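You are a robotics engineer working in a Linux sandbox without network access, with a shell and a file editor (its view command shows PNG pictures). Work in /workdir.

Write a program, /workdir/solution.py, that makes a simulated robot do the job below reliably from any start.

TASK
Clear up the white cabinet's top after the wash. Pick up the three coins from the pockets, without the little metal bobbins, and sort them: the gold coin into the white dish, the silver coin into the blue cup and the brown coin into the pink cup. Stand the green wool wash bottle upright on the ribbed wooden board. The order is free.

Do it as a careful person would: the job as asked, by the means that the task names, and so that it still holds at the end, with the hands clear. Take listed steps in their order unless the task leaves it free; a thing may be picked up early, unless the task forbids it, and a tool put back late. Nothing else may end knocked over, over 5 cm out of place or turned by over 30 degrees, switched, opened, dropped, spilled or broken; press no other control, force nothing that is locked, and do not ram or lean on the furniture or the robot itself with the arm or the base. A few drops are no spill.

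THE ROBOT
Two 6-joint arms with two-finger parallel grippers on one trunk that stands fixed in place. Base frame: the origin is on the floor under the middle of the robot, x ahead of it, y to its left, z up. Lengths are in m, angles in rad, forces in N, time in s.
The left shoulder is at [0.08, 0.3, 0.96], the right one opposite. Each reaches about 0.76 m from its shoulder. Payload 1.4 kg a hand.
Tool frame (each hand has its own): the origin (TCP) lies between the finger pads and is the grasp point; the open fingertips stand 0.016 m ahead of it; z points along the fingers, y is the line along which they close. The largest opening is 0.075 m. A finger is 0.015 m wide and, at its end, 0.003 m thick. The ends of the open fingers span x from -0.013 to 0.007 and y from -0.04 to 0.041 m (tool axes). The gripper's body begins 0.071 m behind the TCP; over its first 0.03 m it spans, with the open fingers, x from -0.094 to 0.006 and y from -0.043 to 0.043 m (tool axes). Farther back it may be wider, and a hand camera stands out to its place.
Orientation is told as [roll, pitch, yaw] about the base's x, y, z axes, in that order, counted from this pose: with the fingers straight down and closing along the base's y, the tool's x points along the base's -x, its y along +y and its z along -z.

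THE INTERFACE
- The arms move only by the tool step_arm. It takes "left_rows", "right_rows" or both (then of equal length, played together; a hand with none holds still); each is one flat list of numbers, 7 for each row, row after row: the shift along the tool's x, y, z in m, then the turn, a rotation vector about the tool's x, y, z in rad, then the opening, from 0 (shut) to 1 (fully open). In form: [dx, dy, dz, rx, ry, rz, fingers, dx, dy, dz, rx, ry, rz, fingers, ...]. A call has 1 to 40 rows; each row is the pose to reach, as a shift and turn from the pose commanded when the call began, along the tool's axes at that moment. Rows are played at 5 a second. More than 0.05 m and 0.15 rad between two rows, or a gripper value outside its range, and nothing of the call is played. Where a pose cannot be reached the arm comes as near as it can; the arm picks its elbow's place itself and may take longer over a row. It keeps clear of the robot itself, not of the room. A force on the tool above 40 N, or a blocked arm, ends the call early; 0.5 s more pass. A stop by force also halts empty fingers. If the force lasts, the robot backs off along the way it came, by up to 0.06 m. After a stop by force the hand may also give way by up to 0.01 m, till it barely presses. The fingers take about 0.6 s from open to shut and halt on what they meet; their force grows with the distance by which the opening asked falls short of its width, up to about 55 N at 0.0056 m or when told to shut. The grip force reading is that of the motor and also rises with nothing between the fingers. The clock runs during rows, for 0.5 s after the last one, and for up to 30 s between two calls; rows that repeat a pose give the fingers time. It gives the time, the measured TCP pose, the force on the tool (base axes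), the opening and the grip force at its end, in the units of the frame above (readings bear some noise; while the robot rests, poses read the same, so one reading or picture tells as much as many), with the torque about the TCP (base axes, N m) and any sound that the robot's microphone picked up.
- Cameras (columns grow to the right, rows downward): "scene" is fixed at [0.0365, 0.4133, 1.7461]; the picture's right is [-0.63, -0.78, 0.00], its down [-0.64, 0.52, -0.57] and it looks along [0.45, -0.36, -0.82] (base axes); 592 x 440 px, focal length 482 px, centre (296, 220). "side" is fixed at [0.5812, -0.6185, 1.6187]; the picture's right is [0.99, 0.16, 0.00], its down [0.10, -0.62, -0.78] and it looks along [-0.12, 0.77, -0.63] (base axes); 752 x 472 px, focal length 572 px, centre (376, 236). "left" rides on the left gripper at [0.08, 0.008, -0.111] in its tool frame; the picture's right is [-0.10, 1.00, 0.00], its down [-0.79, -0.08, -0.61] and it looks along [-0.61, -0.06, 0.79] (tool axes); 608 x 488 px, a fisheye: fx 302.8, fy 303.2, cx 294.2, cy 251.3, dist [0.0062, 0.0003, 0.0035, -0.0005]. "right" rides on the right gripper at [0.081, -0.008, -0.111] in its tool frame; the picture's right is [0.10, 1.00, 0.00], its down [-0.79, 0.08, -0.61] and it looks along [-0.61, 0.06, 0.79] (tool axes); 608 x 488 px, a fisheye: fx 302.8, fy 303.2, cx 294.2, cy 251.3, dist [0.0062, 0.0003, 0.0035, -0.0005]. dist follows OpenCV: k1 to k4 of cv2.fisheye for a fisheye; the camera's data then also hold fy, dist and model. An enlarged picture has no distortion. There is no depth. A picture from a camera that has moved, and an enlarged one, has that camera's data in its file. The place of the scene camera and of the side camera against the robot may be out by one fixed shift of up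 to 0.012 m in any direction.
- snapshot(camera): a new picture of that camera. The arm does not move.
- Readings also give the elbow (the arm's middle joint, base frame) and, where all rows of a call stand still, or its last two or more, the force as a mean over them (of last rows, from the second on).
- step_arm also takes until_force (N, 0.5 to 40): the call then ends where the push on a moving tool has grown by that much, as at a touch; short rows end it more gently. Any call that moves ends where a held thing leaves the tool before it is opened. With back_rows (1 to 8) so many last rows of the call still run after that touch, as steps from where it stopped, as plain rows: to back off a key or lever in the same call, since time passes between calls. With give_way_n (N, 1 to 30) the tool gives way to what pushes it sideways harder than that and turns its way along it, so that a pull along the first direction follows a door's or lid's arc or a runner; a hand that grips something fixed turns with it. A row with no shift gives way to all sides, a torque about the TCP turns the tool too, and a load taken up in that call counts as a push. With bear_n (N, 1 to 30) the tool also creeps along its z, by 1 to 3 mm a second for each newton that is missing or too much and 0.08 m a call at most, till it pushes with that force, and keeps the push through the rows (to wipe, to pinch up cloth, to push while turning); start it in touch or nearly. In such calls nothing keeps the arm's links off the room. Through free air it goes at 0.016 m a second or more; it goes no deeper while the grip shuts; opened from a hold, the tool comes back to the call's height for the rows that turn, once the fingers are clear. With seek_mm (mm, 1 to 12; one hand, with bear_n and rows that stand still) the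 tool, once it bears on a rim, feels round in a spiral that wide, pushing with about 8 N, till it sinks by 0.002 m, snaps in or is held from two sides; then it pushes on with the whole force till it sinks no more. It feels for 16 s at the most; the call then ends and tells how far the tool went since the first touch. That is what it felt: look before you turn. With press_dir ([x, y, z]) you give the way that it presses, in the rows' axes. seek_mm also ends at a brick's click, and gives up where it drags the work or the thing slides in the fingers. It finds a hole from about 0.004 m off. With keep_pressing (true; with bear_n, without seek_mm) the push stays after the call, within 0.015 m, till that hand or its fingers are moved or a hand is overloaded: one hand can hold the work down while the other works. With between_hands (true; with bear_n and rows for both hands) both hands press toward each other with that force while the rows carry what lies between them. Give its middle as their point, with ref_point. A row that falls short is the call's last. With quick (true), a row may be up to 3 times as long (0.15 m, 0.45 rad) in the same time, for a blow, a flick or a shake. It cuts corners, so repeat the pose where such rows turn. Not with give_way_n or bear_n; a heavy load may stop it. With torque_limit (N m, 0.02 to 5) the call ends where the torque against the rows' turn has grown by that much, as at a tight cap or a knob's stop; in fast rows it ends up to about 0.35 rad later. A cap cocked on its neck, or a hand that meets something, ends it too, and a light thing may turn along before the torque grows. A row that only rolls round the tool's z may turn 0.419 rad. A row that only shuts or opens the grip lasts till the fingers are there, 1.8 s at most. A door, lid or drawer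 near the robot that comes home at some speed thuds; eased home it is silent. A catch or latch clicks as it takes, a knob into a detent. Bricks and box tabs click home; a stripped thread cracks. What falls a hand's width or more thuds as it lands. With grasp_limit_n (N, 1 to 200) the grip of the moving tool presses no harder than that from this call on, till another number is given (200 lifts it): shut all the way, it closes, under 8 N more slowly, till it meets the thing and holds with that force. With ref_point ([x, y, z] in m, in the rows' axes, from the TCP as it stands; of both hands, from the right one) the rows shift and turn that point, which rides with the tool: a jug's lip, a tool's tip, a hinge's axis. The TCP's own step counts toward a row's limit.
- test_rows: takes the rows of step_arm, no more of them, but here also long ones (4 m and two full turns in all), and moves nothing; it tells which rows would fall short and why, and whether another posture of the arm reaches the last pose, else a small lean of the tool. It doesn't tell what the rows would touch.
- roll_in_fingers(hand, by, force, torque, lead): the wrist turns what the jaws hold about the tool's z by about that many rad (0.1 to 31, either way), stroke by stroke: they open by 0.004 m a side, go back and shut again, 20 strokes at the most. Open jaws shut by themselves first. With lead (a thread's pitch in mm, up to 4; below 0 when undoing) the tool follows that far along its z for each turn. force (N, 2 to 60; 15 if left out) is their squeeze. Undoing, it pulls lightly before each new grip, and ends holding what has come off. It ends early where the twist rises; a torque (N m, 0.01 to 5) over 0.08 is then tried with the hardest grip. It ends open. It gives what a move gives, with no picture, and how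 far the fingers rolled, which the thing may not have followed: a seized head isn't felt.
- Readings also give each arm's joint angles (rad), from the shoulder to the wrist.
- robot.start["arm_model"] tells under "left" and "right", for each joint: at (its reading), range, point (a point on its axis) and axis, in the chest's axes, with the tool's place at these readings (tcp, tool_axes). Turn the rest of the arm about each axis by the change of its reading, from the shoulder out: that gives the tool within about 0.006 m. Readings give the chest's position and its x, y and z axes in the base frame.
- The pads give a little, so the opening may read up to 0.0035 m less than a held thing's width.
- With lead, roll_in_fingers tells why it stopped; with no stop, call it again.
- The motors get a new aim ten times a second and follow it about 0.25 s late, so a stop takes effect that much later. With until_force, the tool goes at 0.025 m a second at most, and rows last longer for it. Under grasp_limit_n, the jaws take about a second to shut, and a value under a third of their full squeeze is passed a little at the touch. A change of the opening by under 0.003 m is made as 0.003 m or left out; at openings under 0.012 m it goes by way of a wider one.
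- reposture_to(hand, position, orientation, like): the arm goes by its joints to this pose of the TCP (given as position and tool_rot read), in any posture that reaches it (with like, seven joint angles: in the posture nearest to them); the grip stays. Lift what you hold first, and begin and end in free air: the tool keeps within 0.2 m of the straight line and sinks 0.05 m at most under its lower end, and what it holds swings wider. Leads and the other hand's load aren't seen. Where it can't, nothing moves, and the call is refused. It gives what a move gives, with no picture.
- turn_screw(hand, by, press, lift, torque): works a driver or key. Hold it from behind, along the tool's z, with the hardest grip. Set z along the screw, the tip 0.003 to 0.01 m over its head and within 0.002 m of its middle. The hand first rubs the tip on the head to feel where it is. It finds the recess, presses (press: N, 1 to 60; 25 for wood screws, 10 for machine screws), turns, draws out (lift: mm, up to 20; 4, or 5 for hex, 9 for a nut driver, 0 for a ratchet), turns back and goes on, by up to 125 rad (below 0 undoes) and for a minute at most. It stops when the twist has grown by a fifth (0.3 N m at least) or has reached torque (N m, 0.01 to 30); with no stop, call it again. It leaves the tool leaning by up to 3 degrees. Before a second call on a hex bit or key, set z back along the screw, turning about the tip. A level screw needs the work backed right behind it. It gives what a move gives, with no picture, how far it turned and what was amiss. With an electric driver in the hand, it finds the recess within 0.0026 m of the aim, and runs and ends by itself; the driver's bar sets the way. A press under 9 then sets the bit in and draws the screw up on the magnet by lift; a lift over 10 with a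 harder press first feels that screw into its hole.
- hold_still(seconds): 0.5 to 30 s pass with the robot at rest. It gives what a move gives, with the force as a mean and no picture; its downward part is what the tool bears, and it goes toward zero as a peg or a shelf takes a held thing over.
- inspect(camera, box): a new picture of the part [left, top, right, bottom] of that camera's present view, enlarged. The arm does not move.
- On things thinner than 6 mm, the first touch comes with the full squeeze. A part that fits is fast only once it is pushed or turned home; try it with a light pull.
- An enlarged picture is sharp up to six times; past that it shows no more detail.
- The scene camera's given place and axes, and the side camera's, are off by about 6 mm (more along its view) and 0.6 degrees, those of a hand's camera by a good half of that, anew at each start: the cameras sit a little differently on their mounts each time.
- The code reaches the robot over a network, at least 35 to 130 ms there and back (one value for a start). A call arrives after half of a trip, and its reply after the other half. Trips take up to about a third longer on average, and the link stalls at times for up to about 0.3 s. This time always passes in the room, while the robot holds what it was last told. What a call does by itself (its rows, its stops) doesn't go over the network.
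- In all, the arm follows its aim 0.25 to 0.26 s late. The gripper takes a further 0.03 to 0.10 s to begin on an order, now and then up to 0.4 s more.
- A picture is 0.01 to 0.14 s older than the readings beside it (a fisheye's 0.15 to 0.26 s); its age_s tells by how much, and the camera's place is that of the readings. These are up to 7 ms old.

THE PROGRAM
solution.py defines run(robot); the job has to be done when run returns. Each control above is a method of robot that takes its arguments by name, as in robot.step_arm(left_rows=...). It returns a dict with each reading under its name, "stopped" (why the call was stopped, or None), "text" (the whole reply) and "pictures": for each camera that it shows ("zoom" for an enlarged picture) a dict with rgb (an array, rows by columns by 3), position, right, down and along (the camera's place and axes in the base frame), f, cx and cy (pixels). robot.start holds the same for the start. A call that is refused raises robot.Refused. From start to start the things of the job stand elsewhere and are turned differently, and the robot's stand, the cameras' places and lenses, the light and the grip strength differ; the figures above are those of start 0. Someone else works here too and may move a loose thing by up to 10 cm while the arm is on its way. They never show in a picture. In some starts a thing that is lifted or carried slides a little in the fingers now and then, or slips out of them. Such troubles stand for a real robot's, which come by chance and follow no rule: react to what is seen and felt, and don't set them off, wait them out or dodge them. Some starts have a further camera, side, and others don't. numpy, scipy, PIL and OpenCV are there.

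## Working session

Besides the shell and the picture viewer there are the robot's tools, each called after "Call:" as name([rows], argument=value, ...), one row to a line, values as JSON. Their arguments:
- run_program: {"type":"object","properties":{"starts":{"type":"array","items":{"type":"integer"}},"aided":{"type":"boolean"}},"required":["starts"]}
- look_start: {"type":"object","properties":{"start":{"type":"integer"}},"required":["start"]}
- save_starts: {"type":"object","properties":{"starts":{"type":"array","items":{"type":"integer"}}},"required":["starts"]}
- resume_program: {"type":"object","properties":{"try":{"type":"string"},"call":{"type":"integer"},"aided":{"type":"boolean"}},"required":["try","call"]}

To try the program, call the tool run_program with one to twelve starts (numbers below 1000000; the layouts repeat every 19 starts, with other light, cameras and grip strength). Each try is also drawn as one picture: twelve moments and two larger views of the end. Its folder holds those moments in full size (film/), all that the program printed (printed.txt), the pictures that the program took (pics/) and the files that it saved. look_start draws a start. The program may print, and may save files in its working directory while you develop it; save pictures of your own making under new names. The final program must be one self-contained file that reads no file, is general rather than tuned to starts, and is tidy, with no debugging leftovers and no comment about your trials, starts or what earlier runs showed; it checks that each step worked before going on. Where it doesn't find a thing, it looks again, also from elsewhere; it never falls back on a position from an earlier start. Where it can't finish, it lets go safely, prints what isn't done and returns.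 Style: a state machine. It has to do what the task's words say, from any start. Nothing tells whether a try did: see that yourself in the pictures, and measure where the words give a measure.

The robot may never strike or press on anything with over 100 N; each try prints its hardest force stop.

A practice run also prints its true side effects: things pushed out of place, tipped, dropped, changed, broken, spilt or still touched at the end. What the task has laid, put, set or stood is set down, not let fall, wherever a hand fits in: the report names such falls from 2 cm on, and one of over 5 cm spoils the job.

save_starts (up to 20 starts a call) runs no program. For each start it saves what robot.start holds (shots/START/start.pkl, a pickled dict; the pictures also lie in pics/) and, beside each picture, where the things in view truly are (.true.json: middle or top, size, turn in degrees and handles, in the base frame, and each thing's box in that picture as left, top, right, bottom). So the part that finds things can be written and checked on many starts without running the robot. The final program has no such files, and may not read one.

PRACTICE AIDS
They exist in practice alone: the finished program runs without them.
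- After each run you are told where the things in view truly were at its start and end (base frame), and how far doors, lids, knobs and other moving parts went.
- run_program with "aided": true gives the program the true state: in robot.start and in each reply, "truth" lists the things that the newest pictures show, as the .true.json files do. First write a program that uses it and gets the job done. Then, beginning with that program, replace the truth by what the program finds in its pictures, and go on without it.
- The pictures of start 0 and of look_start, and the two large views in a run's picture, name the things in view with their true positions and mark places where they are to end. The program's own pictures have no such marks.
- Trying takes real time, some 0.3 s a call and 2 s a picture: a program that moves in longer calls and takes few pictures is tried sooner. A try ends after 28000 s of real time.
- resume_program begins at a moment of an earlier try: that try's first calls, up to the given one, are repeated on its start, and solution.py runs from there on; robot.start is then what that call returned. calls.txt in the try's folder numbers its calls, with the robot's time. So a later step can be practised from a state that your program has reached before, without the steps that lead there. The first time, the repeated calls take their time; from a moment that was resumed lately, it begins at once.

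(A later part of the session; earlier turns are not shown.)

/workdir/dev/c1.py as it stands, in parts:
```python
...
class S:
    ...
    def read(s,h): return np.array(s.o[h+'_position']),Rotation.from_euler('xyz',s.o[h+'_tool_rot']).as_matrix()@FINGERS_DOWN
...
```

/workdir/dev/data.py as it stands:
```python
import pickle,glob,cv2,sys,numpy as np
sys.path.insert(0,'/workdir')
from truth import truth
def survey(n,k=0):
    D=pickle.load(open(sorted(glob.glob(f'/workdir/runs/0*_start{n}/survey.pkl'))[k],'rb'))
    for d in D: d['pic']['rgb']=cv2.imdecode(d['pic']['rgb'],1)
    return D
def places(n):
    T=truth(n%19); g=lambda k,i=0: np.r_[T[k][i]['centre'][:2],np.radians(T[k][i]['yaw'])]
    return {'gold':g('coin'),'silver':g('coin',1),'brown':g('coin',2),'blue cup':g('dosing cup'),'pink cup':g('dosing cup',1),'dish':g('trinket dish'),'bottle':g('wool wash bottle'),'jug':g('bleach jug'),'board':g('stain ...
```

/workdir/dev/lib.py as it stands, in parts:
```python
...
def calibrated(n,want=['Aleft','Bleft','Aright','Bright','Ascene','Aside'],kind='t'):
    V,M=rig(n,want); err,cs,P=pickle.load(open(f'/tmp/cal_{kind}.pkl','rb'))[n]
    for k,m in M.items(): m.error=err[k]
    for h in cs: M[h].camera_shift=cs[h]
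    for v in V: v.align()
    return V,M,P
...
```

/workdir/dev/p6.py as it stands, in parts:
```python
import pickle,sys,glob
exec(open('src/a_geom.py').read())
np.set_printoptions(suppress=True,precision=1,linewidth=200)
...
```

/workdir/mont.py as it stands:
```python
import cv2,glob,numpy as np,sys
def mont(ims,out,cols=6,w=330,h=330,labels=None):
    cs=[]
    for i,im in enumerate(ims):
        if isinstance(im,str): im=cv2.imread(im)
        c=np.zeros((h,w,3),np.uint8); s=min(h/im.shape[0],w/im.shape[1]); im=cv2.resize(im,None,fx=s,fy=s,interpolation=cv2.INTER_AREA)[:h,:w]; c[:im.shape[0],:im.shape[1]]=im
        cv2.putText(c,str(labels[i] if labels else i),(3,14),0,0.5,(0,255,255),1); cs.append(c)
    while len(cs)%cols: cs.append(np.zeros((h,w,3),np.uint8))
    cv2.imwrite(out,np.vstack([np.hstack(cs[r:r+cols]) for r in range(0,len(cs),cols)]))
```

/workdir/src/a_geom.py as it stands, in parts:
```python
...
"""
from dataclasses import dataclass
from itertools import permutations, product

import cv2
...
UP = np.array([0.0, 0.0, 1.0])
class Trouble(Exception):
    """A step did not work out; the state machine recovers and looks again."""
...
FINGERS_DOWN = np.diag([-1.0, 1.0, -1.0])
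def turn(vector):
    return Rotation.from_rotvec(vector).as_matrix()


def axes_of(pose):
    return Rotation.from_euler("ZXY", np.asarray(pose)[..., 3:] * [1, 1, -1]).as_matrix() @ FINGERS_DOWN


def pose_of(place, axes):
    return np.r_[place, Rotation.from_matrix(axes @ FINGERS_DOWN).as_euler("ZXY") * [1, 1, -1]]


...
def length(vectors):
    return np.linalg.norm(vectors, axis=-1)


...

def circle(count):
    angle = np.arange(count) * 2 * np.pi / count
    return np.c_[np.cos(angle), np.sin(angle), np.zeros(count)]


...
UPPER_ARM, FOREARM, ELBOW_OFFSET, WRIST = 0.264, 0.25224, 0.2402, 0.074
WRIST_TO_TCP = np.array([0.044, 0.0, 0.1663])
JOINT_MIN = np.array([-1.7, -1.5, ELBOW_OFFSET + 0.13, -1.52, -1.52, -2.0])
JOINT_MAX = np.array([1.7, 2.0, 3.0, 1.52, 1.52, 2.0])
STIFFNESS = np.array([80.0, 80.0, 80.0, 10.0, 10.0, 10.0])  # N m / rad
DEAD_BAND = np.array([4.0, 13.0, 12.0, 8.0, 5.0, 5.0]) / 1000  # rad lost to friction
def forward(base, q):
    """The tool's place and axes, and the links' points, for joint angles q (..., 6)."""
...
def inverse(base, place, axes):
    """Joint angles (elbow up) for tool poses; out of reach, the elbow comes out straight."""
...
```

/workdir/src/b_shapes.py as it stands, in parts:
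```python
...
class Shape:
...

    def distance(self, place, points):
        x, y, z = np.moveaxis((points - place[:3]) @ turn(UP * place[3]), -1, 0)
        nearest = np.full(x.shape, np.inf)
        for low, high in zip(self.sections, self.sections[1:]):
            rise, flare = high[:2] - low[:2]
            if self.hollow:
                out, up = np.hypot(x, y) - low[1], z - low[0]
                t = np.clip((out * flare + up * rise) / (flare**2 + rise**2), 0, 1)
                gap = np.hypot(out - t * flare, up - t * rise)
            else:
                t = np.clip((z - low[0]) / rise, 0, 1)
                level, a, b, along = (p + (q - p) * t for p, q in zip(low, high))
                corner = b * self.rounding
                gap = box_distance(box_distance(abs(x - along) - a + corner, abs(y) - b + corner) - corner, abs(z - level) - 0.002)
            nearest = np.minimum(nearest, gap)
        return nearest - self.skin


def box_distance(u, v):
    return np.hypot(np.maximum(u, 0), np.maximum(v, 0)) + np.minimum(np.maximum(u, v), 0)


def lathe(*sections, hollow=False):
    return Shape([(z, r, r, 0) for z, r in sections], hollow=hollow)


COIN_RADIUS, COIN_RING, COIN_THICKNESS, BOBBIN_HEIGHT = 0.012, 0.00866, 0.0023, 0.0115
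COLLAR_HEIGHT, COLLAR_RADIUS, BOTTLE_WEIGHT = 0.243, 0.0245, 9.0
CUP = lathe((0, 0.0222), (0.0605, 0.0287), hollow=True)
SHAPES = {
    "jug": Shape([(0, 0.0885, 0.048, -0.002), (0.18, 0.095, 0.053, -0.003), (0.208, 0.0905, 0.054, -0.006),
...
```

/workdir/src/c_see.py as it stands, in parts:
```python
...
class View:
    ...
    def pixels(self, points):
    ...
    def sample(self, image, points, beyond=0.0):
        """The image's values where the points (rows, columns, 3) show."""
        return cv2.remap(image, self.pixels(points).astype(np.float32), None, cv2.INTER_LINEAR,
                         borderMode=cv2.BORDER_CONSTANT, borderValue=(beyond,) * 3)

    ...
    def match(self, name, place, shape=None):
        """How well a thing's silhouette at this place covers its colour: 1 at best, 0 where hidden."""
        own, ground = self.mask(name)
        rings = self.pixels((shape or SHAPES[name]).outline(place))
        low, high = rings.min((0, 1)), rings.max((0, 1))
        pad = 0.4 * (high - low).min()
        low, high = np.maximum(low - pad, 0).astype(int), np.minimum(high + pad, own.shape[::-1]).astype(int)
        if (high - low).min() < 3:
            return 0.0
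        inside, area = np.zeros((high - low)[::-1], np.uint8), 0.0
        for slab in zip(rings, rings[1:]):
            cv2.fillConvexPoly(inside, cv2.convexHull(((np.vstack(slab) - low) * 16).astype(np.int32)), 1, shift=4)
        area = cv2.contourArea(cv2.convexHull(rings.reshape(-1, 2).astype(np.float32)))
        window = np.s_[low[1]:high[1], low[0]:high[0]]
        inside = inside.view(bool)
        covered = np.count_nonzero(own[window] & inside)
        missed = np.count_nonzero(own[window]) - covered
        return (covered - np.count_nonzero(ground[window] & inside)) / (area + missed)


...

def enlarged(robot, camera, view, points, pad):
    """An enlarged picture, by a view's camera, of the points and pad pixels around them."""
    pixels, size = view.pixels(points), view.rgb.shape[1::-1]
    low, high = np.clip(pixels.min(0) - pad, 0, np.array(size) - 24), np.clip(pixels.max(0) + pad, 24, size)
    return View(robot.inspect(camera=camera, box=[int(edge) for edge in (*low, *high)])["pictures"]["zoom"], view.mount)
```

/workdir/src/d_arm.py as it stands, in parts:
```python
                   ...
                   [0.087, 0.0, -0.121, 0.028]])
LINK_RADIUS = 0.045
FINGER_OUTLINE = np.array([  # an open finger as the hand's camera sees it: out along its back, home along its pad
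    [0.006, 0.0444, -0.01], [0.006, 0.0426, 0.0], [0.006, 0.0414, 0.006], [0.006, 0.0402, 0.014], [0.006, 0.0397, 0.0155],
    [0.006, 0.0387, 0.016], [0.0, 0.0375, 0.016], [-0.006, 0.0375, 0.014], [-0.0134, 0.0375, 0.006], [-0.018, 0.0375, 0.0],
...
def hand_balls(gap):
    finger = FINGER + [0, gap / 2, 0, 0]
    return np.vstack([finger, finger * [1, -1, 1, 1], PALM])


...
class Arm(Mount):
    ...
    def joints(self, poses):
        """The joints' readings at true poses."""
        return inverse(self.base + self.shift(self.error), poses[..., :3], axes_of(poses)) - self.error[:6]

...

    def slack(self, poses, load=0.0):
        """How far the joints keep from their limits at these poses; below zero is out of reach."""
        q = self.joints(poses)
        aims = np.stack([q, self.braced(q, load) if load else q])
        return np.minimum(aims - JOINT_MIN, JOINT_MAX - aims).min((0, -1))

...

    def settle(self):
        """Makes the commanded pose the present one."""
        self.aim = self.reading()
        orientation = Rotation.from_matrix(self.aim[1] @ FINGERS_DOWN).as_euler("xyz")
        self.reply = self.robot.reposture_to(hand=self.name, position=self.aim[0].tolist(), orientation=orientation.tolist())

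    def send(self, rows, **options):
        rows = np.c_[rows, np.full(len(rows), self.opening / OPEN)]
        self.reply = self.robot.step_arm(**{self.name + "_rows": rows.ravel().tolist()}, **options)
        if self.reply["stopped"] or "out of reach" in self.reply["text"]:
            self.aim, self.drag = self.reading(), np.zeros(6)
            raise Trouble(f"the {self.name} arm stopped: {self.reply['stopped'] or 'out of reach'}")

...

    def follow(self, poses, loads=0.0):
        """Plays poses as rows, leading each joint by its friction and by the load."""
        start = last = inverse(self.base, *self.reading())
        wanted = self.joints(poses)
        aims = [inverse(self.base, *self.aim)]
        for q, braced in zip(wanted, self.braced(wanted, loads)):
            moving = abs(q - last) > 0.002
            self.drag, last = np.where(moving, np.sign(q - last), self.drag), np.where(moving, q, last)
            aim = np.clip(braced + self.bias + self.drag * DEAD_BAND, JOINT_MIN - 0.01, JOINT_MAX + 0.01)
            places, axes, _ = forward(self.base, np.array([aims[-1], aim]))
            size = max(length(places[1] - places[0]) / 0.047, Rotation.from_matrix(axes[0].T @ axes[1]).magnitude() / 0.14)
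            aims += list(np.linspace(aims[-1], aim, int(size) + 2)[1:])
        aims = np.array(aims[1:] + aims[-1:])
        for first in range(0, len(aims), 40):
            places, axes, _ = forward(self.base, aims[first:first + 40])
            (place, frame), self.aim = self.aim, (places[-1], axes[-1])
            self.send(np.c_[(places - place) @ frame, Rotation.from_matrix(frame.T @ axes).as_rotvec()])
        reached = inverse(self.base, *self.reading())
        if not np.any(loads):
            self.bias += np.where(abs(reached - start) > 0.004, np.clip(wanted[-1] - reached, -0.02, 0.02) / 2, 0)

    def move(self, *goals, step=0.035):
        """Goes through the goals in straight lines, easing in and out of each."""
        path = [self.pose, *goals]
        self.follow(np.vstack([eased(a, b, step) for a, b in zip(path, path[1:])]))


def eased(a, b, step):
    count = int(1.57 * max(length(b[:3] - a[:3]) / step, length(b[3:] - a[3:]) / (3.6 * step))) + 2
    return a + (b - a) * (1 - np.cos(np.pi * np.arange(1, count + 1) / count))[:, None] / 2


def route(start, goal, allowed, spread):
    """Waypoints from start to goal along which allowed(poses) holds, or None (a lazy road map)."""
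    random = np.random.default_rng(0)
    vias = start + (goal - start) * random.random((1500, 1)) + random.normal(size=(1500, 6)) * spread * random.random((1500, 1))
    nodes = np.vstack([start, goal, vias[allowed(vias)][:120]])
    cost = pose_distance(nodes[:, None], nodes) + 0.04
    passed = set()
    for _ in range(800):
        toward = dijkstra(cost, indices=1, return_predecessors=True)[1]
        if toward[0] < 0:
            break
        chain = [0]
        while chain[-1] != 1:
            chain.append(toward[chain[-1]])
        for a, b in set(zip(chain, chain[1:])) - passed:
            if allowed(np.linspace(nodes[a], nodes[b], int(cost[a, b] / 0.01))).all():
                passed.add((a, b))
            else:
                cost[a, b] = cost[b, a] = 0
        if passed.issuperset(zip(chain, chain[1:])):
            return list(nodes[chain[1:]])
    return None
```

```bash
cd /workdir; for r in 007 009 010 011; do echo "== $r"; cut -c1-230 runs/${r}_start0/log.txt | head -16; done
```

```text
== 007
3 t 41.9 dev mm [-4.  0. 39.] deg 6.3 dq [ -0. -29.  -6. -74.  -2.  -1.] W [3.5 1.1 3.2] moved [1. 0. 2.] F [-11.5, 2.0, -3.3]
5 t 43.3 dev mm [-8.  1. 66.] deg 10.4 dq [  -0.  -44.  -19. -118.   -6.    0.] W [5.2 3.2 5.2] moved [0. 0. 3.] F [-1.0, 0.5, -1.9]
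STOP stopped in row 4 (left hand): the arm was blocked; the commanded pose is now the measured one []
7 t 45.2 dev mm [0. 0. 0.] deg 0.0 dq [0. 0. 0. 0. 0. 0.] W [-0. -0. -0.] moved [ 0. -0.  1.] F [-0.6, 0.7, -0.2]
hold t 48.7 dev mm [0. 0. 0.] deg 0.2 dq [-0.  0. -2.  3.  1. -3.] W [-0.   0.3 -0.1] moved [ 0. -0.  0.] F [-0.3, -1.4, 1.2]
[([0.743, 0.212, 0.993], 0), ([0.744, 0.216, 1.128], 0)]
== 009
(0, 5.6, 4, 1, {}) t 42.1 dev mm [-10.   0.  74.] deg 11.5 dq [  -1.  -49.  -25. -128.   -5.   -0.] moved [0. 1. 3.] F [-7.3, 0.7, -4.9] []
(5.6, 0, 5, 0, {}) t 43.8 dev mm [-0.  0.  0.] deg 0.3 dq [ 2. -3.  6. -4. -6. -3.] moved [ 0. -0. -0.] F [-6.8, 0.2, -0.4] []
(0, 6.2, 4, 1, {}) t 45.4 dev mm [-11.   1.  81.] deg 12.6 dq [   1.  -52.  -32. -135.  -13.   -2.] moved [-0.  1.  4.] F [-1.7, 0.7, -6.2] []
(6.2, 0, 5, 0, {}) t 47.0 dev mm [-0.  1. -1.] deg 0.3 dq [ 3. -2.  7. -5. -4. -4.] moved [ 0. -1.  1.] F [-4.9, 0.9, -0.6] []
(0, 6.8, 4, 1, {}) t 48.6 dev mm [-13.   1.  89.] deg 14.0 dq [   0.  -58.  -34. -150.   -9.   -5.] moved [0. 1. 4.] F [-4.3, 1.0, -5.8] []
(6.8, 0, 5, 0, {}) t 50.2 dev mm [-0.  0.  0.] deg 0.5 dq [ 1. -3.  6. -3. -2. -8.] moved [ 0. -0. -0.] F [-9.2, 1.9, -0.5] []
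(0, 7.4, 4, 1, {}) t 51.7 dev mm [-15.   1.  97.] deg 15.0 dq [  -1.  -61.  -46. -148.   -7.  -13.] moved [0. 1. 4.] F [7.1, -2.0, -4.2] []
(7.4, 0, 5, 0, {}) t 53.3 dev mm [-0. -0. -1.] deg 0.8 dq [  1.  -2.   0.   8.  -4. -15.] moved [0. 1. 1.] F [5.3, -1.4, 1.1] []
(0, 5, 3, 0, {}) t 54.4 dev mm [-8.  0. 66.] deg 10.4 dq [  -0.  -43.  -28. -103.   -5.  -17.] moved [0. 1. 3.] F [-8.0, 2.3, -6.7] []
(5, 5.3, 1, 1, {}) t 55.4 dev mm [-9. -0. 69.] deg 11.0 dq [  -1.  -47.  -28. -108.   -5.  -18.] moved [0. 2. 3.] F [-3.4, -0.3, -6.0] []
(5.3, 5.6, 1, 1, {}) t 56.3 dev mm [-9. -0. 73.] deg 11.7 dq [  -1.  -49.  -28. -118.   -8.  -18.] moved [0. 2. 3.] F [-1.0, 0.2, -4.5] []
(5.6, 5.8999999999999995, 1, 1, {}) t 57.3 dev mm [-10.  -0.  77.] deg 12.4 dq [  -0.  -53.  -26. -128.  -11.  -18.] moved [0. 2. 3.] F [-5.9, 0.5, -5.6] []
(5.8999999999999995, 6.199999999999999, 1, 1, {}) t 58.3 dev mm [-11.  -0.  81.] deg 12.9 dq [  -1.  -53.  -32. -131.  -10.  -16.] moved [0. 2. 4.] F [-1.2, 1.2, -6.1] []
(6.199999999999999, 6.499999999999999, 1, 1, {}) t 59.2 dev mm [-12.  -0.  85.] deg 13.6 dq [  -1.  -57.  -31. -142.  -12.  -16.] moved [0. 2. 4.] F [-1.9, 1.0, -6.7] []
(6.499999999999999, 6.799999999999999, 1, 1, {}) t 60.2 dev mm [-13.  -1.  89.] deg 14.1 dq [  -1.  -58.  -35. -145.  -12.  -15.] moved [0. 3. 4.] F [-0.7, -0.2, -4.3] []
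(6.799999999999999, 7.099999999999999, 1, 1, {}) t 61.1 dev mm [-13.  -0.  93.] deg 14.6 dq [  -0.  -60.  -38. -150.  -16.  -14.] moved [-0.  2.  4.] F [-1.2, 0.5, -6.9] []
== 010
start t 56.0 dev mm [-8.  6. 87.] deg 16.2 dq [   0.  -49.  -45. -191.   12.   12.] moved [0. 0. 0.] F [3.6, -1.8, -6.9] []
still t 57.1 dev mm [-8.  6. 87.] deg 16.3 dq [  -0.  -49.  -46. -191.   13.   12.] moved [ 0.  0. -0.] F [4.0, -1.6, -5.8] []
1 t 58.3 dev mm [-5.  3. 93.] deg 16.6 dq [  -3.  -34.  -72. -186.   12.   14.] moved [ 9. -9.  6.] F [-2.9, 2.5, -10.3] []
2 t 59.4 dev mm [-5.  6. 91.] deg 16.3 dq [   3.  -32.  -69. -188.    9.   15.] moved [ 21. -24.  20.] F [-4.0, 1.5, -11.2] []
3 t 60.6 dev mm [-5.  6. 91.] deg 16.3 dq [   3.  -30.  -69. -188.    8.    9.] moved [ 33. -36.  32.] F [-2.8, 2.8, -11.4] []
4 t 61.7 dev mm [-5.  6. 92.] deg 16.3 dq [   3.  -25.  -79. -182.   12.    9.] moved [ 45. -49.  43.] F [-5.0, 2.0, -13.0] []
5 t 62.9 dev mm [-7.  7. 90.] deg 16.0 dq [   4.  -29.  -71. -183.    8.    8.] moved [ 59. -62.  57.] F [-4.4, 2.6, -12.8] []
6 t 64.1 dev mm [-9.  9. 90.] deg 16.0 dq [   6.  -32.  -68. -182.    7.    7.] moved [ 73. -76.  69.] F [-4.0, 2.7, -13.3] []
7 t 65.2 dev mm [-9. 10. 90.] deg 16.0 dq [   6.  -30.  -75. -177.    6.    7.] moved [ 85. -88.  81.] F [-3.7, 3.5, -12.1] []
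8 t 66.4 dev mm [-11.  11.  91.] deg 16.1 dq [   5.  -32.  -74. -176.    5.    7.] moved [  99. -101.   92.] F [-5.3, 4.4, -14.1] []
9 t 67.5 dev mm [-13.  11.  90.] deg 15.7 dq [   4.  -29.  -81. -167.    5.    7.] moved [ 113. -114.  105.] F [-4.8, 3.9, -13.6] []
10 t 68.7 dev mm [-14.  14.  90.] deg 15.7 dq [   7.  -29.  -84. -164.    3.    6.] moved [ 126. -128.  117.] F [-5.0, 2.7, -14.1] []
STOP stopped in row 3 (left hand): the arm was blocked; the commanded pose is now the measured one []
11 t 70.3 dev mm [0. 0. 0.] deg 0.0 dq [0. 0. 0. 0. 0. 0.] moved [ 144. -145.   48.] F [4.7, -2.5, -5.3] []
== 011
carry t 47.8 dev mm [-19.   8.  92.] deg 17.7 dq [   1.  -64.  -48. -198.  -24.    5.] moved [-327.  -68.   77.] F [1.8, -1.5, -5.9] [([0.412, 0.149, 1.069], 2)]
true [0.4223 0.1502 1.1912] joint err [-5. 13.  9. -2. 23. -1.]
([0.42, 0.15, 1.22], -0.4) t 49.2 dev mm [-15.   7.  88.] deg 16.1 dq [   6.  -43.  -68. -172.  -28.    4.] moved [-325.  -69.  100.] F [-3.5, 2.1, -12.0] [([0.415, 0.146, 1.091], 2)]
   true [0.4243 0.1491 1.2134] joint err [ -2.  18.   6. -12.  17.  -6.]
([0.45, 0.14, 1.22], -0.4) t 50.6 dev mm [-15.   6. 100.] deg 18.1 dq [   3.  -39.  -75. -204.  -24.    9.] moved [-297.  -77.   95.] F [-4.3, 0.6, -11.1] [([0.441, 0.139, 1.086], 3)]
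   true [0.4529 0.1411 1.2089] joint err [ 1. 11. 13.  2. 14. -5.]
([0.48, 0.13, 1.22], -0.4) t 52.1 dev mm [-17.   6. 103.] deg 18.3 dq [   2.  -45.  -75. -200.  -23.    7.] moved [-266.  -87.   95.] F [-4.2, 1.5, -10.5] [([0.472, 0.129, 1.086], 3)]
   true [0.4835 0.1311 1.2087] joint err [ 2. 13. 13. -2. 13. -4.]
([0.48, 0.13, 1.22], 0.5) t 55.1 dev mm [-6. -1. 49.] deg 9.8 dq [ -13.  -36.  -43.  -87. -111.   43.] moved [-267.  -84.  101.] F [-3.7, 7.9, -11.7] [([0.471, 0.124, 1.086], 2)]
   true [0.4842 0.131  1.215 ] joint err [  9.   7.  -1.  29.   6. -39.]
([0.55, 0.11, 1.22], 0.5) t 57.1 dev mm [-2. -2. 54.] deg 10.6 dq [  -3.  -45.  -42.  -69. -117.   15.] moved [-201. -100.  101.] F [-6.4, 5.0, -9.2] [([0.536, 0.104, 1.086], 3)]
   true [0.5497 0.1148 1.2146] joint err [  7.   8.  -5.   4.  36. -22.]
([0.6, 0.1, 1.22], 0.5) t 58.8 dev mm [-7.  0. 58.] deg 11.0 dq [  -3.  -57.  -30.  -85. -100.   11.] moved [-151. -110.  101.] F [-7.8, 5.8, -12.5] [([0.588, 0.096, 1.087], 2)]
   true [0.6005 0.1051 1.2147] joint err [  7.  15. -17.  10.  33. -18.]
([0.63, 0.1, 1.22], 0.3) t 60.2 dev mm [-21.   6.  81.] deg 13.0 dq [ -4. -91. -33. -96. -54.   0.] moved [-116. -111.   95.] F [7.5, -5.6, -5.7] [([0.623, 0.098, 1.083], 2)]
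   true [0.6344 0.1044 1.2092] joint err [  8.  19.   5. -19.  22.  -7.]
```

```bash
cd /workdir; cat > /tmp/v.py <<'E'
exec(open('dev/lib.py').read())
ims=[]
for n in(57,63):
    V,M,P=calibrated(n,['Bleft','Bright','Ascene','Aside'])
    for v in V:
        im=v.picture['rgb'][...,::-1].copy()
        for z in(0.87,1.3):
            for x in(0.8,0.95):
                L=np.c_[np.full(30,x),np.linspace(-0.4,0.6,30),np.full(30,z)]
                cv2.polylines(im,[v.pixels(L).astype(np.int32)],False,(0,0,255) if x<0.9 else (255,0,0),1)
        ims.append(im)
mont(ims,'m0.png',4,490,390)
E
python3 /tmp/v.py
```

```text
(no output)
```

View /workdir/m0.png

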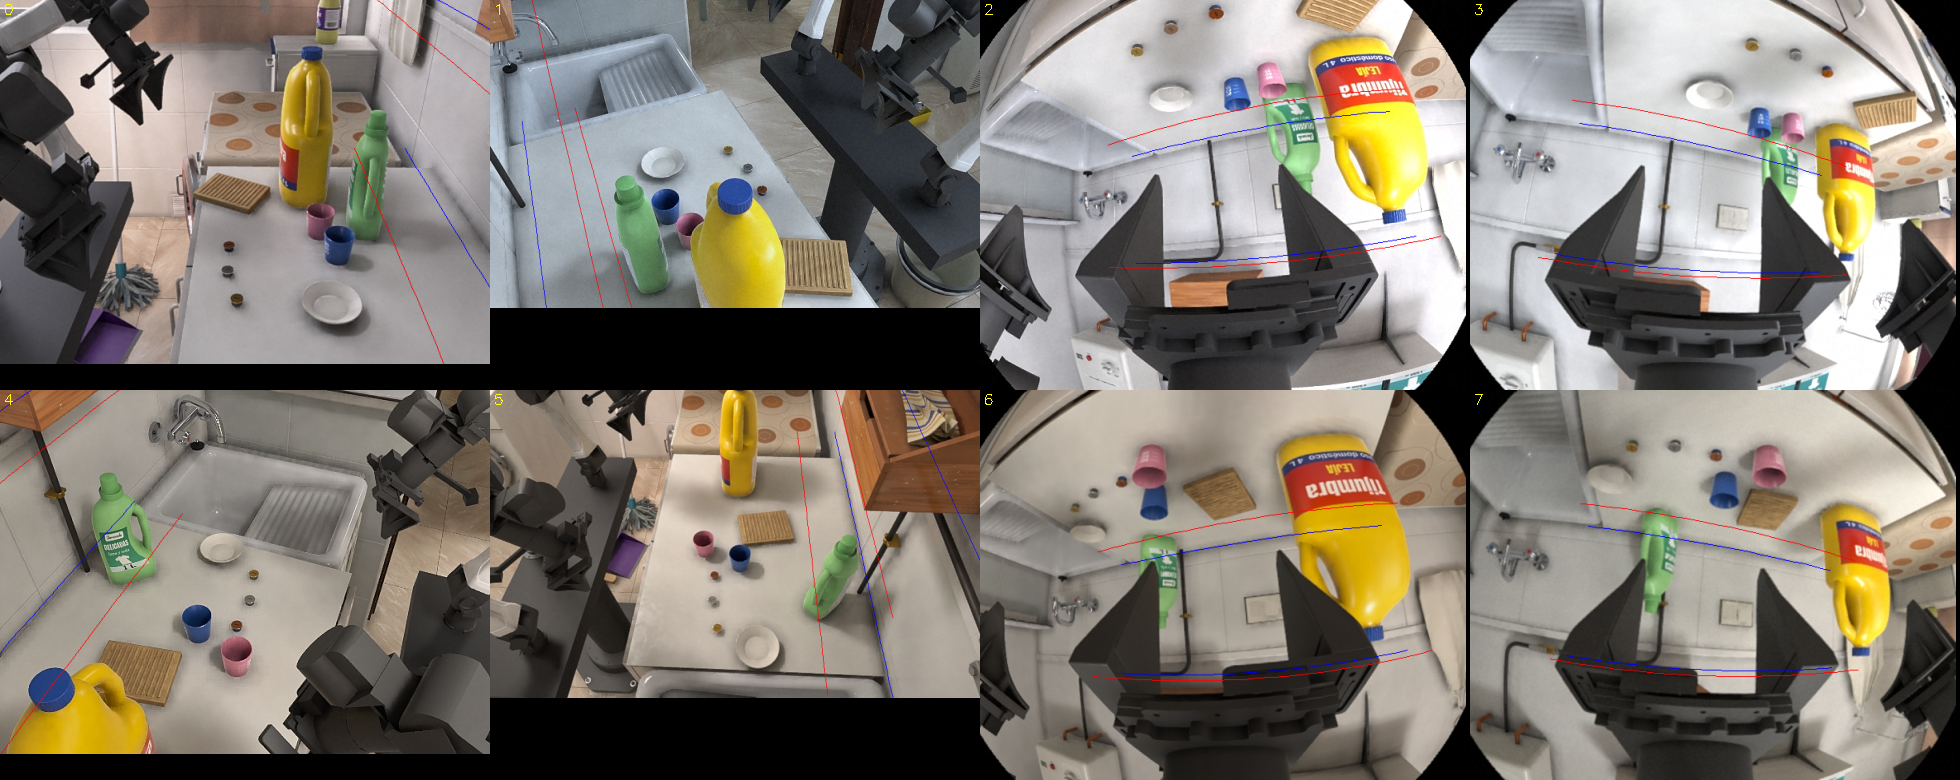

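```bash
cd /workdir; python3 - <<'E'
import pickle
s=pickle.load(open('shots/1/start.pkl','rb'))
print(s.keys()); print([ (j['range']) for j in s['arm_model']['left']['joints']] if 'joints' in s['arm_model']['left'] else s['arm_model']['left'])
E
cut -c1-150 runs/012_start0/log.txt | head -12; ls runs/005_start0/pics runs/006_start0/pics; cut -c1-140 runs/022_start69/log.txt | head -32
```

```text
dict_keys(['stopped', 'text', 't', 'left_position', 'left_tool_rot', 'left_force', 'left_moment', 'left_finger_gap', 'left_grip_force', 'left_joint angles', 'left_elbow', 'right_position', 'right_tool_rot', 'right_force', 'right_moment', 'right_finger_gap', 'right_grip_force', 'right_joint angles', 'right_elbow', 'chest position', 'chest axes', 'pictures', 'arm_model'])
{'at': [-0.00489, 0.13317, 0.0, 2.06176, 0.92764, 1.57987, -0.00349], 'range': [[-2.58309, 3.01942], [-1.53589, 2.05949], [0.0, 0.0], [0.03491, 3.05433], [-1.53589, 1.53589], [0.03491, 3.10669], [-2.05949, 2.05949]], 'point': [[0.06, 0.3, -0.0409], [0.08, 0.3001, 0.0], [0.08, 0.3001, 0.0], [0.1151, 0.3002, 0.2617], [0.3489, 0.3014, 0.1672], [0.3898, 0.3016, 0.0939], [0.351, 0.3017, 0.0579]], 'axis': [[0.0, 0.0, -1.0], [-0.0049, 1.0, 0.0], [0.0, 0.0, 0.0], [-0.0049, 1.0, 0.0], [-0.0049, 1.0, 0.0], [0.9998, 0.0049, 0.019], [-0.0189, -0.0091, 0.9998]], 'slides': [False, False, False, False, False, False, False], 'tcp': [0.3095, 0.3029, -0.0739], 'tool_axes': [[-0.9998, -0.0013, -0.0189], [-0.0015, 1.0, 0.0091], [0.0189, 0.0091, -0.9998]]}
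right t 2.4 to [ 0.306  -0.2988  0.9841] err [-0.6 -0.5  2.6] [0. 0. 0.] F [-0.4, 0.0, -2.3] gap 0.075 0.0 mid [ 0.  1.  4. -5.  0.  0.] q [-0.    0.0
cmd [ 0.1     0.9788  1.0402 -0.8292  0.      0.    ] joints [ 0.096   0.965   1.051  -0.82    0.0018  0.    ] err mm [-1.4 -2.5  1.7] r 0.70368370162
cmd [ 0.1     1.1258  0.7402 -0.6762  0.      0.    ] joints [ 0.096   1.11    0.754  -0.686   0.0018  0.    ] err mm [-2.  -2.6  6.9] r 0.72729597884
cmd [ 0.1     1.2238  0.5402 -0.5742  0.      0.    ] joints [ 0.096   1.201   0.569  -0.592   0.0018  0.    ] err mm [-2.5 -2.7  6.8] r 0.73693802256
cmd [ 0.1     1.2728  0.4402 -0.5232  0.      0.    ] joints [ 0.098   1.237   0.494  -0.553   0.0018  0.    ] err mm [-2.7 -2.6  7.2] r 0.73987278540
cmd [ 0.1     1.2973  0.3902 -0.4977  0.      0.    ] joints [ 0.096   1.285   0.398  -0.504   0.0018  0.    ] err mm [-1.4 -2.4  7.5] r 0.74229056140
cmd [ 0.1     1.3218  0.3402 -0.4722  0.      0.    ] joints [ 0.098   1.295   0.374  -0.49    0.0018  0.    ] err mm [-1.9 -2.2  8. ] r 0.74260855620
cmd [ 0.1     1.3414  0.3002 -0.4518  0.      0.    ] joints [ 0.098   1.295   0.374  -0.49    0.0018  0.    ] err mm [-2.3 -2.2  7.9] r 0.74261827935
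cmd [ 0.1     1.3561  0.2702 -0.4365  0.      0.    ] joints [ 0.098   1.302   0.36   -0.483   0.0018  0.    ] err mm [-2.2 -2.   7.7] r 0.74293633417
cmd [ 0.1     1.2728  0.4402 -0.5232  0.      0.    ] joints [ 0.098   1.283   0.445  -0.527   0.0018  0.    ] err mm [ 2.  -1.6 -9.5] r 0.74464773588
cmd [ 0.1     1.0768  0.8402 -0.7272  0.      0.    ] joints [ 0.098   1.096   0.833  -0.721   0.0018  0.    ] err mm [  3.2  -1.1 -12.1] r 0.72578136
cmd [ 0.     -0.1006  1.71    0.9322  0.      0.    ] joints [ 0.005  -0.094   1.709   0.927  -0.0002  0.    ] err mm [ 2.2  1.5 -1.3] r 0.32220328753
runs/005_start0/pics:
000_left.json
000_left.png
000_right.json
000_right.png
000_scene.json
000_scene.png
000_side.json
000_side.png
009_zoom.json
009_zoom.png
010_zoom.json
010_zoom.png
011_side.json
011_side.png
016_zoom.json
016_zoom.png
017_zoom.json
017_zoom.png
018_side.json
018_side.png
021_zoom.json
021_zoom.png
022_zoom.json
022_zoom.png
023_side.json
023_side.png
025_zoom.json
025_zoom.png
026_zoom.json
026_zoom.png
027_side.json
027_side.png
034_zoom.json
034_zoom.png
035_zoom.json
035_zoom.png
036_side.json
036_side.png
039_zoom.json
039_zoom.png
040_zoom.json
040_zoom.png
041_side.json
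041_side.png
051_zoom.json
051_zoom.png
052_zoom.json
052_zoom.png
053_side.json
053_side.png
055_zoom.json
055_zoom.png
056_zoom.json
056_zoom.png
057_side.json
057_side.png
060_zoom.json
060_zoom.png
061_zoom.json
061_zoom.png
062_side.json
062_side.png
064_zoom.json
064_zoom.png
065_zoom.json
065_zoom.png
066_side.json
066_side.png
073_zoom.json
073_zoom.png
074_zoom.json
074_zoom.png
075_side.json
075_side.png
078_zoom.json
078_zoom.png
079_zoom.json
079_zoom.png
080_side.json
080_side.png

runs/006_start0/pics:
000_left.json
000_left.png
000_right.json
000_right.png
000_scene.json
000_scene.png
000_side.json
000_side.png
022_left.json
022_left.png
023_zoom.json
023_zoom.png
024_side.json
024_side.png
026_left.json
026_left.png
027_zoom.json
027_zoom.png
028_side.json
028_side.png
031_left.json
031_left.png
032_zoom.json
032_zoom.png
033_side.json
033_side.png
035_left.json
035_left.png
036_zoom.json
036_zoom.png
037_side.json
037_side.png
039_left.json
039_left.png
040_zoom.json
040_zoom.png
041_side.json
041_side.png
044_left.json
044_left.png
045_zoom.json
045_zoom.png
046_side.json
046_side.png
050_left.json
050_left.png
051_zoom.json
051_zoom.png
052_side.json
052_side.png
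left coin [ 0.882  9.132 -5.137] 0.37 tool [ 3.945  8.561 55.696]
left coin [ 4.249 10.418 -5.684] 0.38 tool [-1.687  3.86  30.894]
left coin [ 5.794  9.93  -4.931] 0.37 tool [3.075 1.184 9.172]
gap 0.023
there 37.3 [-0.623  0.561  1.662 -0.897  0.008 -0.009] radial -7 up 18
move 1.20 39.1 [-0.62   0.681  1.443 -0.829  0.004 -0.002] radial -7 up 18
    still 41.1 [-0.62   0.682  1.44  -0.827  0.004 -0.002] radial -8 up 18
move 1.00 42.9 [-0.62   0.798  1.24  -0.743  0.004 -0.002] radial -7 up 18
    still 44.9 [-0.62   0.798  1.239 -0.742  0.007 -0.002] radial -7 up 18
move 0.90 46.7 [-0.62   0.853  1.138 -0.696  0.004 -0.002] radial -7 up 18
    still 48.7 [-0.62   0.854  1.138 -0.699  0.004 -0.002] radial -7 up 18
move 0.80 50.5 [-0.62   0.91   1.036 -0.652  0.004 -0.002] radial -8 up 18
    still 52.5 [-0.62   0.909  1.035 -0.651  0.004 -0.002] radial -7 up 18
move 0.70 54.3 [-0.62   0.963  0.934 -0.602  0.007 -0.001] radial -8 up 17
    still 56.3 [-0.62   0.963  0.934 -0.602  0.006 -0.001] radial -8 up 17
move 0.60 58.1 [-0.621  1.015  0.839 -0.561  0.007 -0.001] radial -8 up 17
    still 60.1 [-0.62   1.015  0.839 -0.561  0.006 -0.001] radial -8 up 17
move 0.50 62.1 [-0.62   1.066  0.742 -0.515  0.005 -0.001] radial -9 up 17
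    still 64.1 [-0.62   1.066  0.742 -0.515  0.005 -0.001] radial -9 up 17
move 0.40 65.9 [-0.62   1.119  0.636 -0.46   0.004 -0.001] radial -10 up 16
    still 67.9 [-0.62   1.119  0.636 -0.46   0.004 -0.001] radial -10 up 16
move 0.30 69.7 [-0.619  1.172  0.531 -0.408  0.003 -0.001] radial -12 up 16
    still 71.8 [-0.62   1.172  0.531 -0.408  0.006 -0.001] radial -11 up 16
move 0.20 73.5 [-0.62   1.244  0.413 -0.343  0.005 -0.001] radial -14 up 14
    still 75.6 [-0.619  1.242  0.418 -0.346  0.005 -0.001] radial -14 up 14
move 0.10 77.3 [-0.618  1.284  0.355 -0.298 -0.005  0.004] radial -18 up 14
    still 79.4 [-0.619  1.284  0.357 -0.299 -0.003  0.005] radial -17 up 14
jump 1.00 in 6 81.3 [-0.618  0.762  1.274 -0.773  0.    -0.003] radial -33 up -72
       None [-0.618  0.762  1.274 -0.773  0.    -0.003] radial -29 up -73
       None [-0.618  0.762  1.274 -0.773  0.    -0.003] radial -25 up -82
       None [-0.618  0.762  1.274 -0.773  0.    -0.003] radial -21 up -81
       None [-0.618  0.762  1.274 -0.773  0.    -0.003] radial -18 up -70
```

```bash
cd /workdir; python3 - <<'E'
import re
p='src/a_geom.py'; s=open(p).read()
s=s.replace('''from dataclasses import dataclass
from itertools import permutations, product
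''','''from collections import Counter, namedtuple
from enum import Enum, auto
from itertools import product
''')
s=s.replace('''    return np.r_[place, Rotation.from_matrix(axes @ FINGERS_DOWN).as_euler("ZXY") * [1, 1, -1]]
''','''    return np.concatenate([place, Rotation.from_matrix(axes @ FINGERS_DOWN).as_euler("ZXY") * [1, 1, -1]], -1)
''')
s=s.replace('''def circle(count):
    angle = np.arange(count) * 2 * np.pi / count
    return np.c_[np.cos(angle), np.sin(angle), np.zeros(count)]
''','''def toward(heading, rise=0.0):
    """Unit vectors with this heading and this angle above the level."""
    return np.stack([np.cos(heading) * np.cos(rise), np.sin(heading) * np.cos(rise), np.sin(rise) + 0 * heading], -1)


def circle(count):
    return toward(np.arange(count) * 2 * np.pi / count)
''')
s=s.replace('''JOINT_MIN = np.array([-1.7, -1.5, ELBOW_OFFSET + 0.13, -1.52, -1.52, -2.0])
JOINT_MAX = np.array([1.7, 2.0, 3.0, 1.52, 1.52, 2.0])
''','''JOINT_MIN = np.array([-1.6, -1.42, ELBOW_OFFSET + 0.2, -1.44, -1.35, -1.96])  # some way short of the stops
JOINT_MAX = np.array([1.6, 1.95, 2.9, 1.44, 1.35, 1.96])
''')
open(p,'w').write(s)

p='src/b_shapes.py'; s=open(p).read()
old=s[s.index('    def distance(self'):s.index('def box_distance')]
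new='''    def distance(self, place, points):
        """How far the points are from the thing; beyond 0.07 m, by its bounding box only."""
        local = (points - place[:3]) @ turn(UP * place[3])
        result = np.maximum(self.rings.min((0, 1)) - local, local - self.rings.max((0, 1))).max(-1)
        near = result < 0.07
        x, y, z = local[near].T
        gaps = []
        for low, high in zip(self.sections, self.sections[1:]):
            rise, flare = high[:2] - low[:2]
            if self.hollow:
                out, up = np.hypot(x, y) - low[1], z - low[0]
                t = np.clip((out * flare + up * rise) / (flare**2 + rise**2), 0, 1)
                gaps.append(np.hypot(out - t * flare, up - t * rise))
            else:
                t = np.clip((z - low[0]) / rise, 0, 1)
                level, a, b, along = (p + (q - p) * t for p, q in zip(low, high))
                corner = b * self.rounding
                flat = box_distance(abs(x - along) - a + corner, abs(y) - b + corner) - corner
                gaps.append(box_distance(flat, abs(z - level) - 0.002))
        result[near] = np.min(gaps, 0)
        return result - self.skin


'''
s=s.replace(old,new)
s=s.replace('''CUP = lathe((0, 0.0222), (0.0605, 0.0287), hollow=True)
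''','''BOARD_HEIGHT, VESSEL_FLOOR = 0.018, 0.007
VESSELS = {"gold": "dish", "silver": "blue cup", "brown": "pink cup"}
BOBBIN = lathe((0, COIN_RADIUS), (BOBBIN_HEIGHT, COIN_RADIUS))
CUP = lathe((0, 0.0222), (0.0605, 0.0287), hollow=True)
''')
open(p,'w').write(s)

p='src/d_arm.py'; s=open(p).read()
old=s[s.index('    def slack(self'):s.index('    def settle(self')]
new='''    def slack(self, poses):
        """How far the joints keep from their limits at these poses; below zero is out of reach."""
        read, true = self.joints(poses), inverse(self.base, poses[..., :3], axes_of(poses))
        limits = np.minimum(np.minimum(read, true) - JOINT_MIN, JOINT_MAX - np.maximum(read, true)).min(-1)
        return np.minimum(limits, 2 * (read[..., 2] - ELBOW_OFFSET - 0.58 * (true[..., 2] - ELBOW_OFFSET)))

    def strain(self, q):
        """What the joints must add to q to shift the hand by the arm's error; they do so only at 0.1 rad/s."""
        shift = self.shift(self.error) + [1e-6, 0, 0]
        return (inverse(self.base - shift / length(shift) * 1e-5, *forward(self.base, q)[:2]) - q) * (length(shift) + 0.004) / 1e-5

    def balls(self, poses, gap, load=NO_LOAD):
        """Centres and radii of balls that fill the arm's links, its hand and what that holds."""
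        axes, hand = axes_of(poses), np.vstack([hand_balls(gap), load])
        links = forward(self.base, inverse(self.base, poses[..., :3], axes))[2]
        centres = poses[..., None, :3] + hand[:, :3] @ np.swapaxes(axes, -1, -2)
        return np.concatenate([links, centres], -2), np.r_[[LINK_RADIUS] * links.shape[-2], hand[:, 3]]

'''
s=s.replace(old,new)
old=s[s.index('    def follow(self'):s.index('    def move(self')]
new='''    def follow(self, poses, loads=0.0):
        """Plays poses as rows, leading each joint by its friction and by the load.

        A loaded arm that stands still counts as blocked and sinks, so a load goes in one slow call.
        """
        start = last = self.angles
        wanted, loaded = self.joints(poses), np.any(loads)
        aims = [inverse(self.base, *self.aim)]
        for before, q, braced in zip([start, *wanted], wanted, self.braced(wanted, loads)):
            moving = abs(q - last) > 0.002
            self.drag, last = np.where(moving, np.sign(q - last), self.drag), np.where(moving, q, last)
            aim = np.clip(braced + self.bias + self.drag * DEAD_BAND, JOINT_MIN - 0.08, JOINT_MAX + 0.08)
            share = np.linspace(0, 1, 20)
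            places, axes, _ = forward(self.base, np.linspace(aims[-1], aim, len(share)))
            shifts = length(np.diff(places, axis=0))
            turns = Rotation.from_matrix(np.swapaxes(axes[:-1], 1, 2) @ axes[1:]).magnitude()
            waits = abs(np.diff(self.strain(np.linspace(before, q, len(share))), axis=0)).max(1) / 0.02
            if loaded:
                waits[waits < shifts / 0.005] = 0
            rows = np.r_[0, np.cumsum(np.max([shifts / 0.047, turns / 0.14, waits], 0) + 1e-6)]
            aims += list(aims[-1] + np.outer(np.interp(np.linspace(0, rows[-1], int(rows[-1]) + 2)[1:], rows, share), aim - aims[-1]))
        aims = np.array(aims[1:] + aims[-1:])
        if loaded and len(aims) > 40:
            raise Trouble("the way is too long for this load")
        for first in range(0, len(aims), 40):
            places, axes, _ = forward(self.base, aims[first:first + 40])
            (place, frame), self.aim = self.aim, (places[-1], axes[-1])
            rows = np.c_[(places - place) @ frame, Rotation.from_matrix(frame.T @ axes).as_rotvec()]
            self.send(rows, **({"until_force": 40} if loaded else {}))
        if not loaded and wanted[-1, 2] > ELBOW_OFFSET + 0.55:
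            lack = np.where(abs(self.angles - start) > 0.004, wanted[-1] - self.angles, 0)
            self.bias = np.clip(self.bias + np.clip(lack, -0.02, 0.02) / 2, -0.025, 0.025)

'''
s=s.replace(old,new)
s=s[:s.index('def route(')].rstrip()+'\n'
s=s.replace('LINK_RADIUS = 0.045\n','LINK_RADIUS = 0.045\nNO_LOAD = np.zeros((0, 4))\n')
open(p,'w').write(s)

p='src/c_see.py'; s=open(p).read()
s=s.replace("inside, area = np.zeros((high - low)[::-1], np.uint8), 0.0","inside = np.zeros((high - low)[::-1], np.uint8)")
s=s.replace('''def enlarged(robot''','''def coin_colour(view, centre):
    face = view.sample(view.rgb, centre + circle(36) * np.linspace(0.002, 0.011, 6)[:, None, None])
    hue, saturation, _ = cv2.cvtColor(np.median(face, (0, 1), keepdims=True), cv2.COLOR_RGB2HSV)[0, 0]
    return "silver" if saturation < 0.25 else "gold" if 31 < hue < 90 else "brown"


def enlarged(robot''')
open(p,'w').write(s)
E
cat > /tmp/v.py <<'E'
exec(open('dev/lib.py').read())
mont([f'runs/006_start0/pics/{n}.png' for n in('022_left','023_zoom','026_left','027_zoom')]+[f'runs/005_start0/pics/{n}_zoom.png' for n in('021','022','025','026')],'m0.png',4,480,400)
E
python3 /tmp/v.py
```

```text
(no output)
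```

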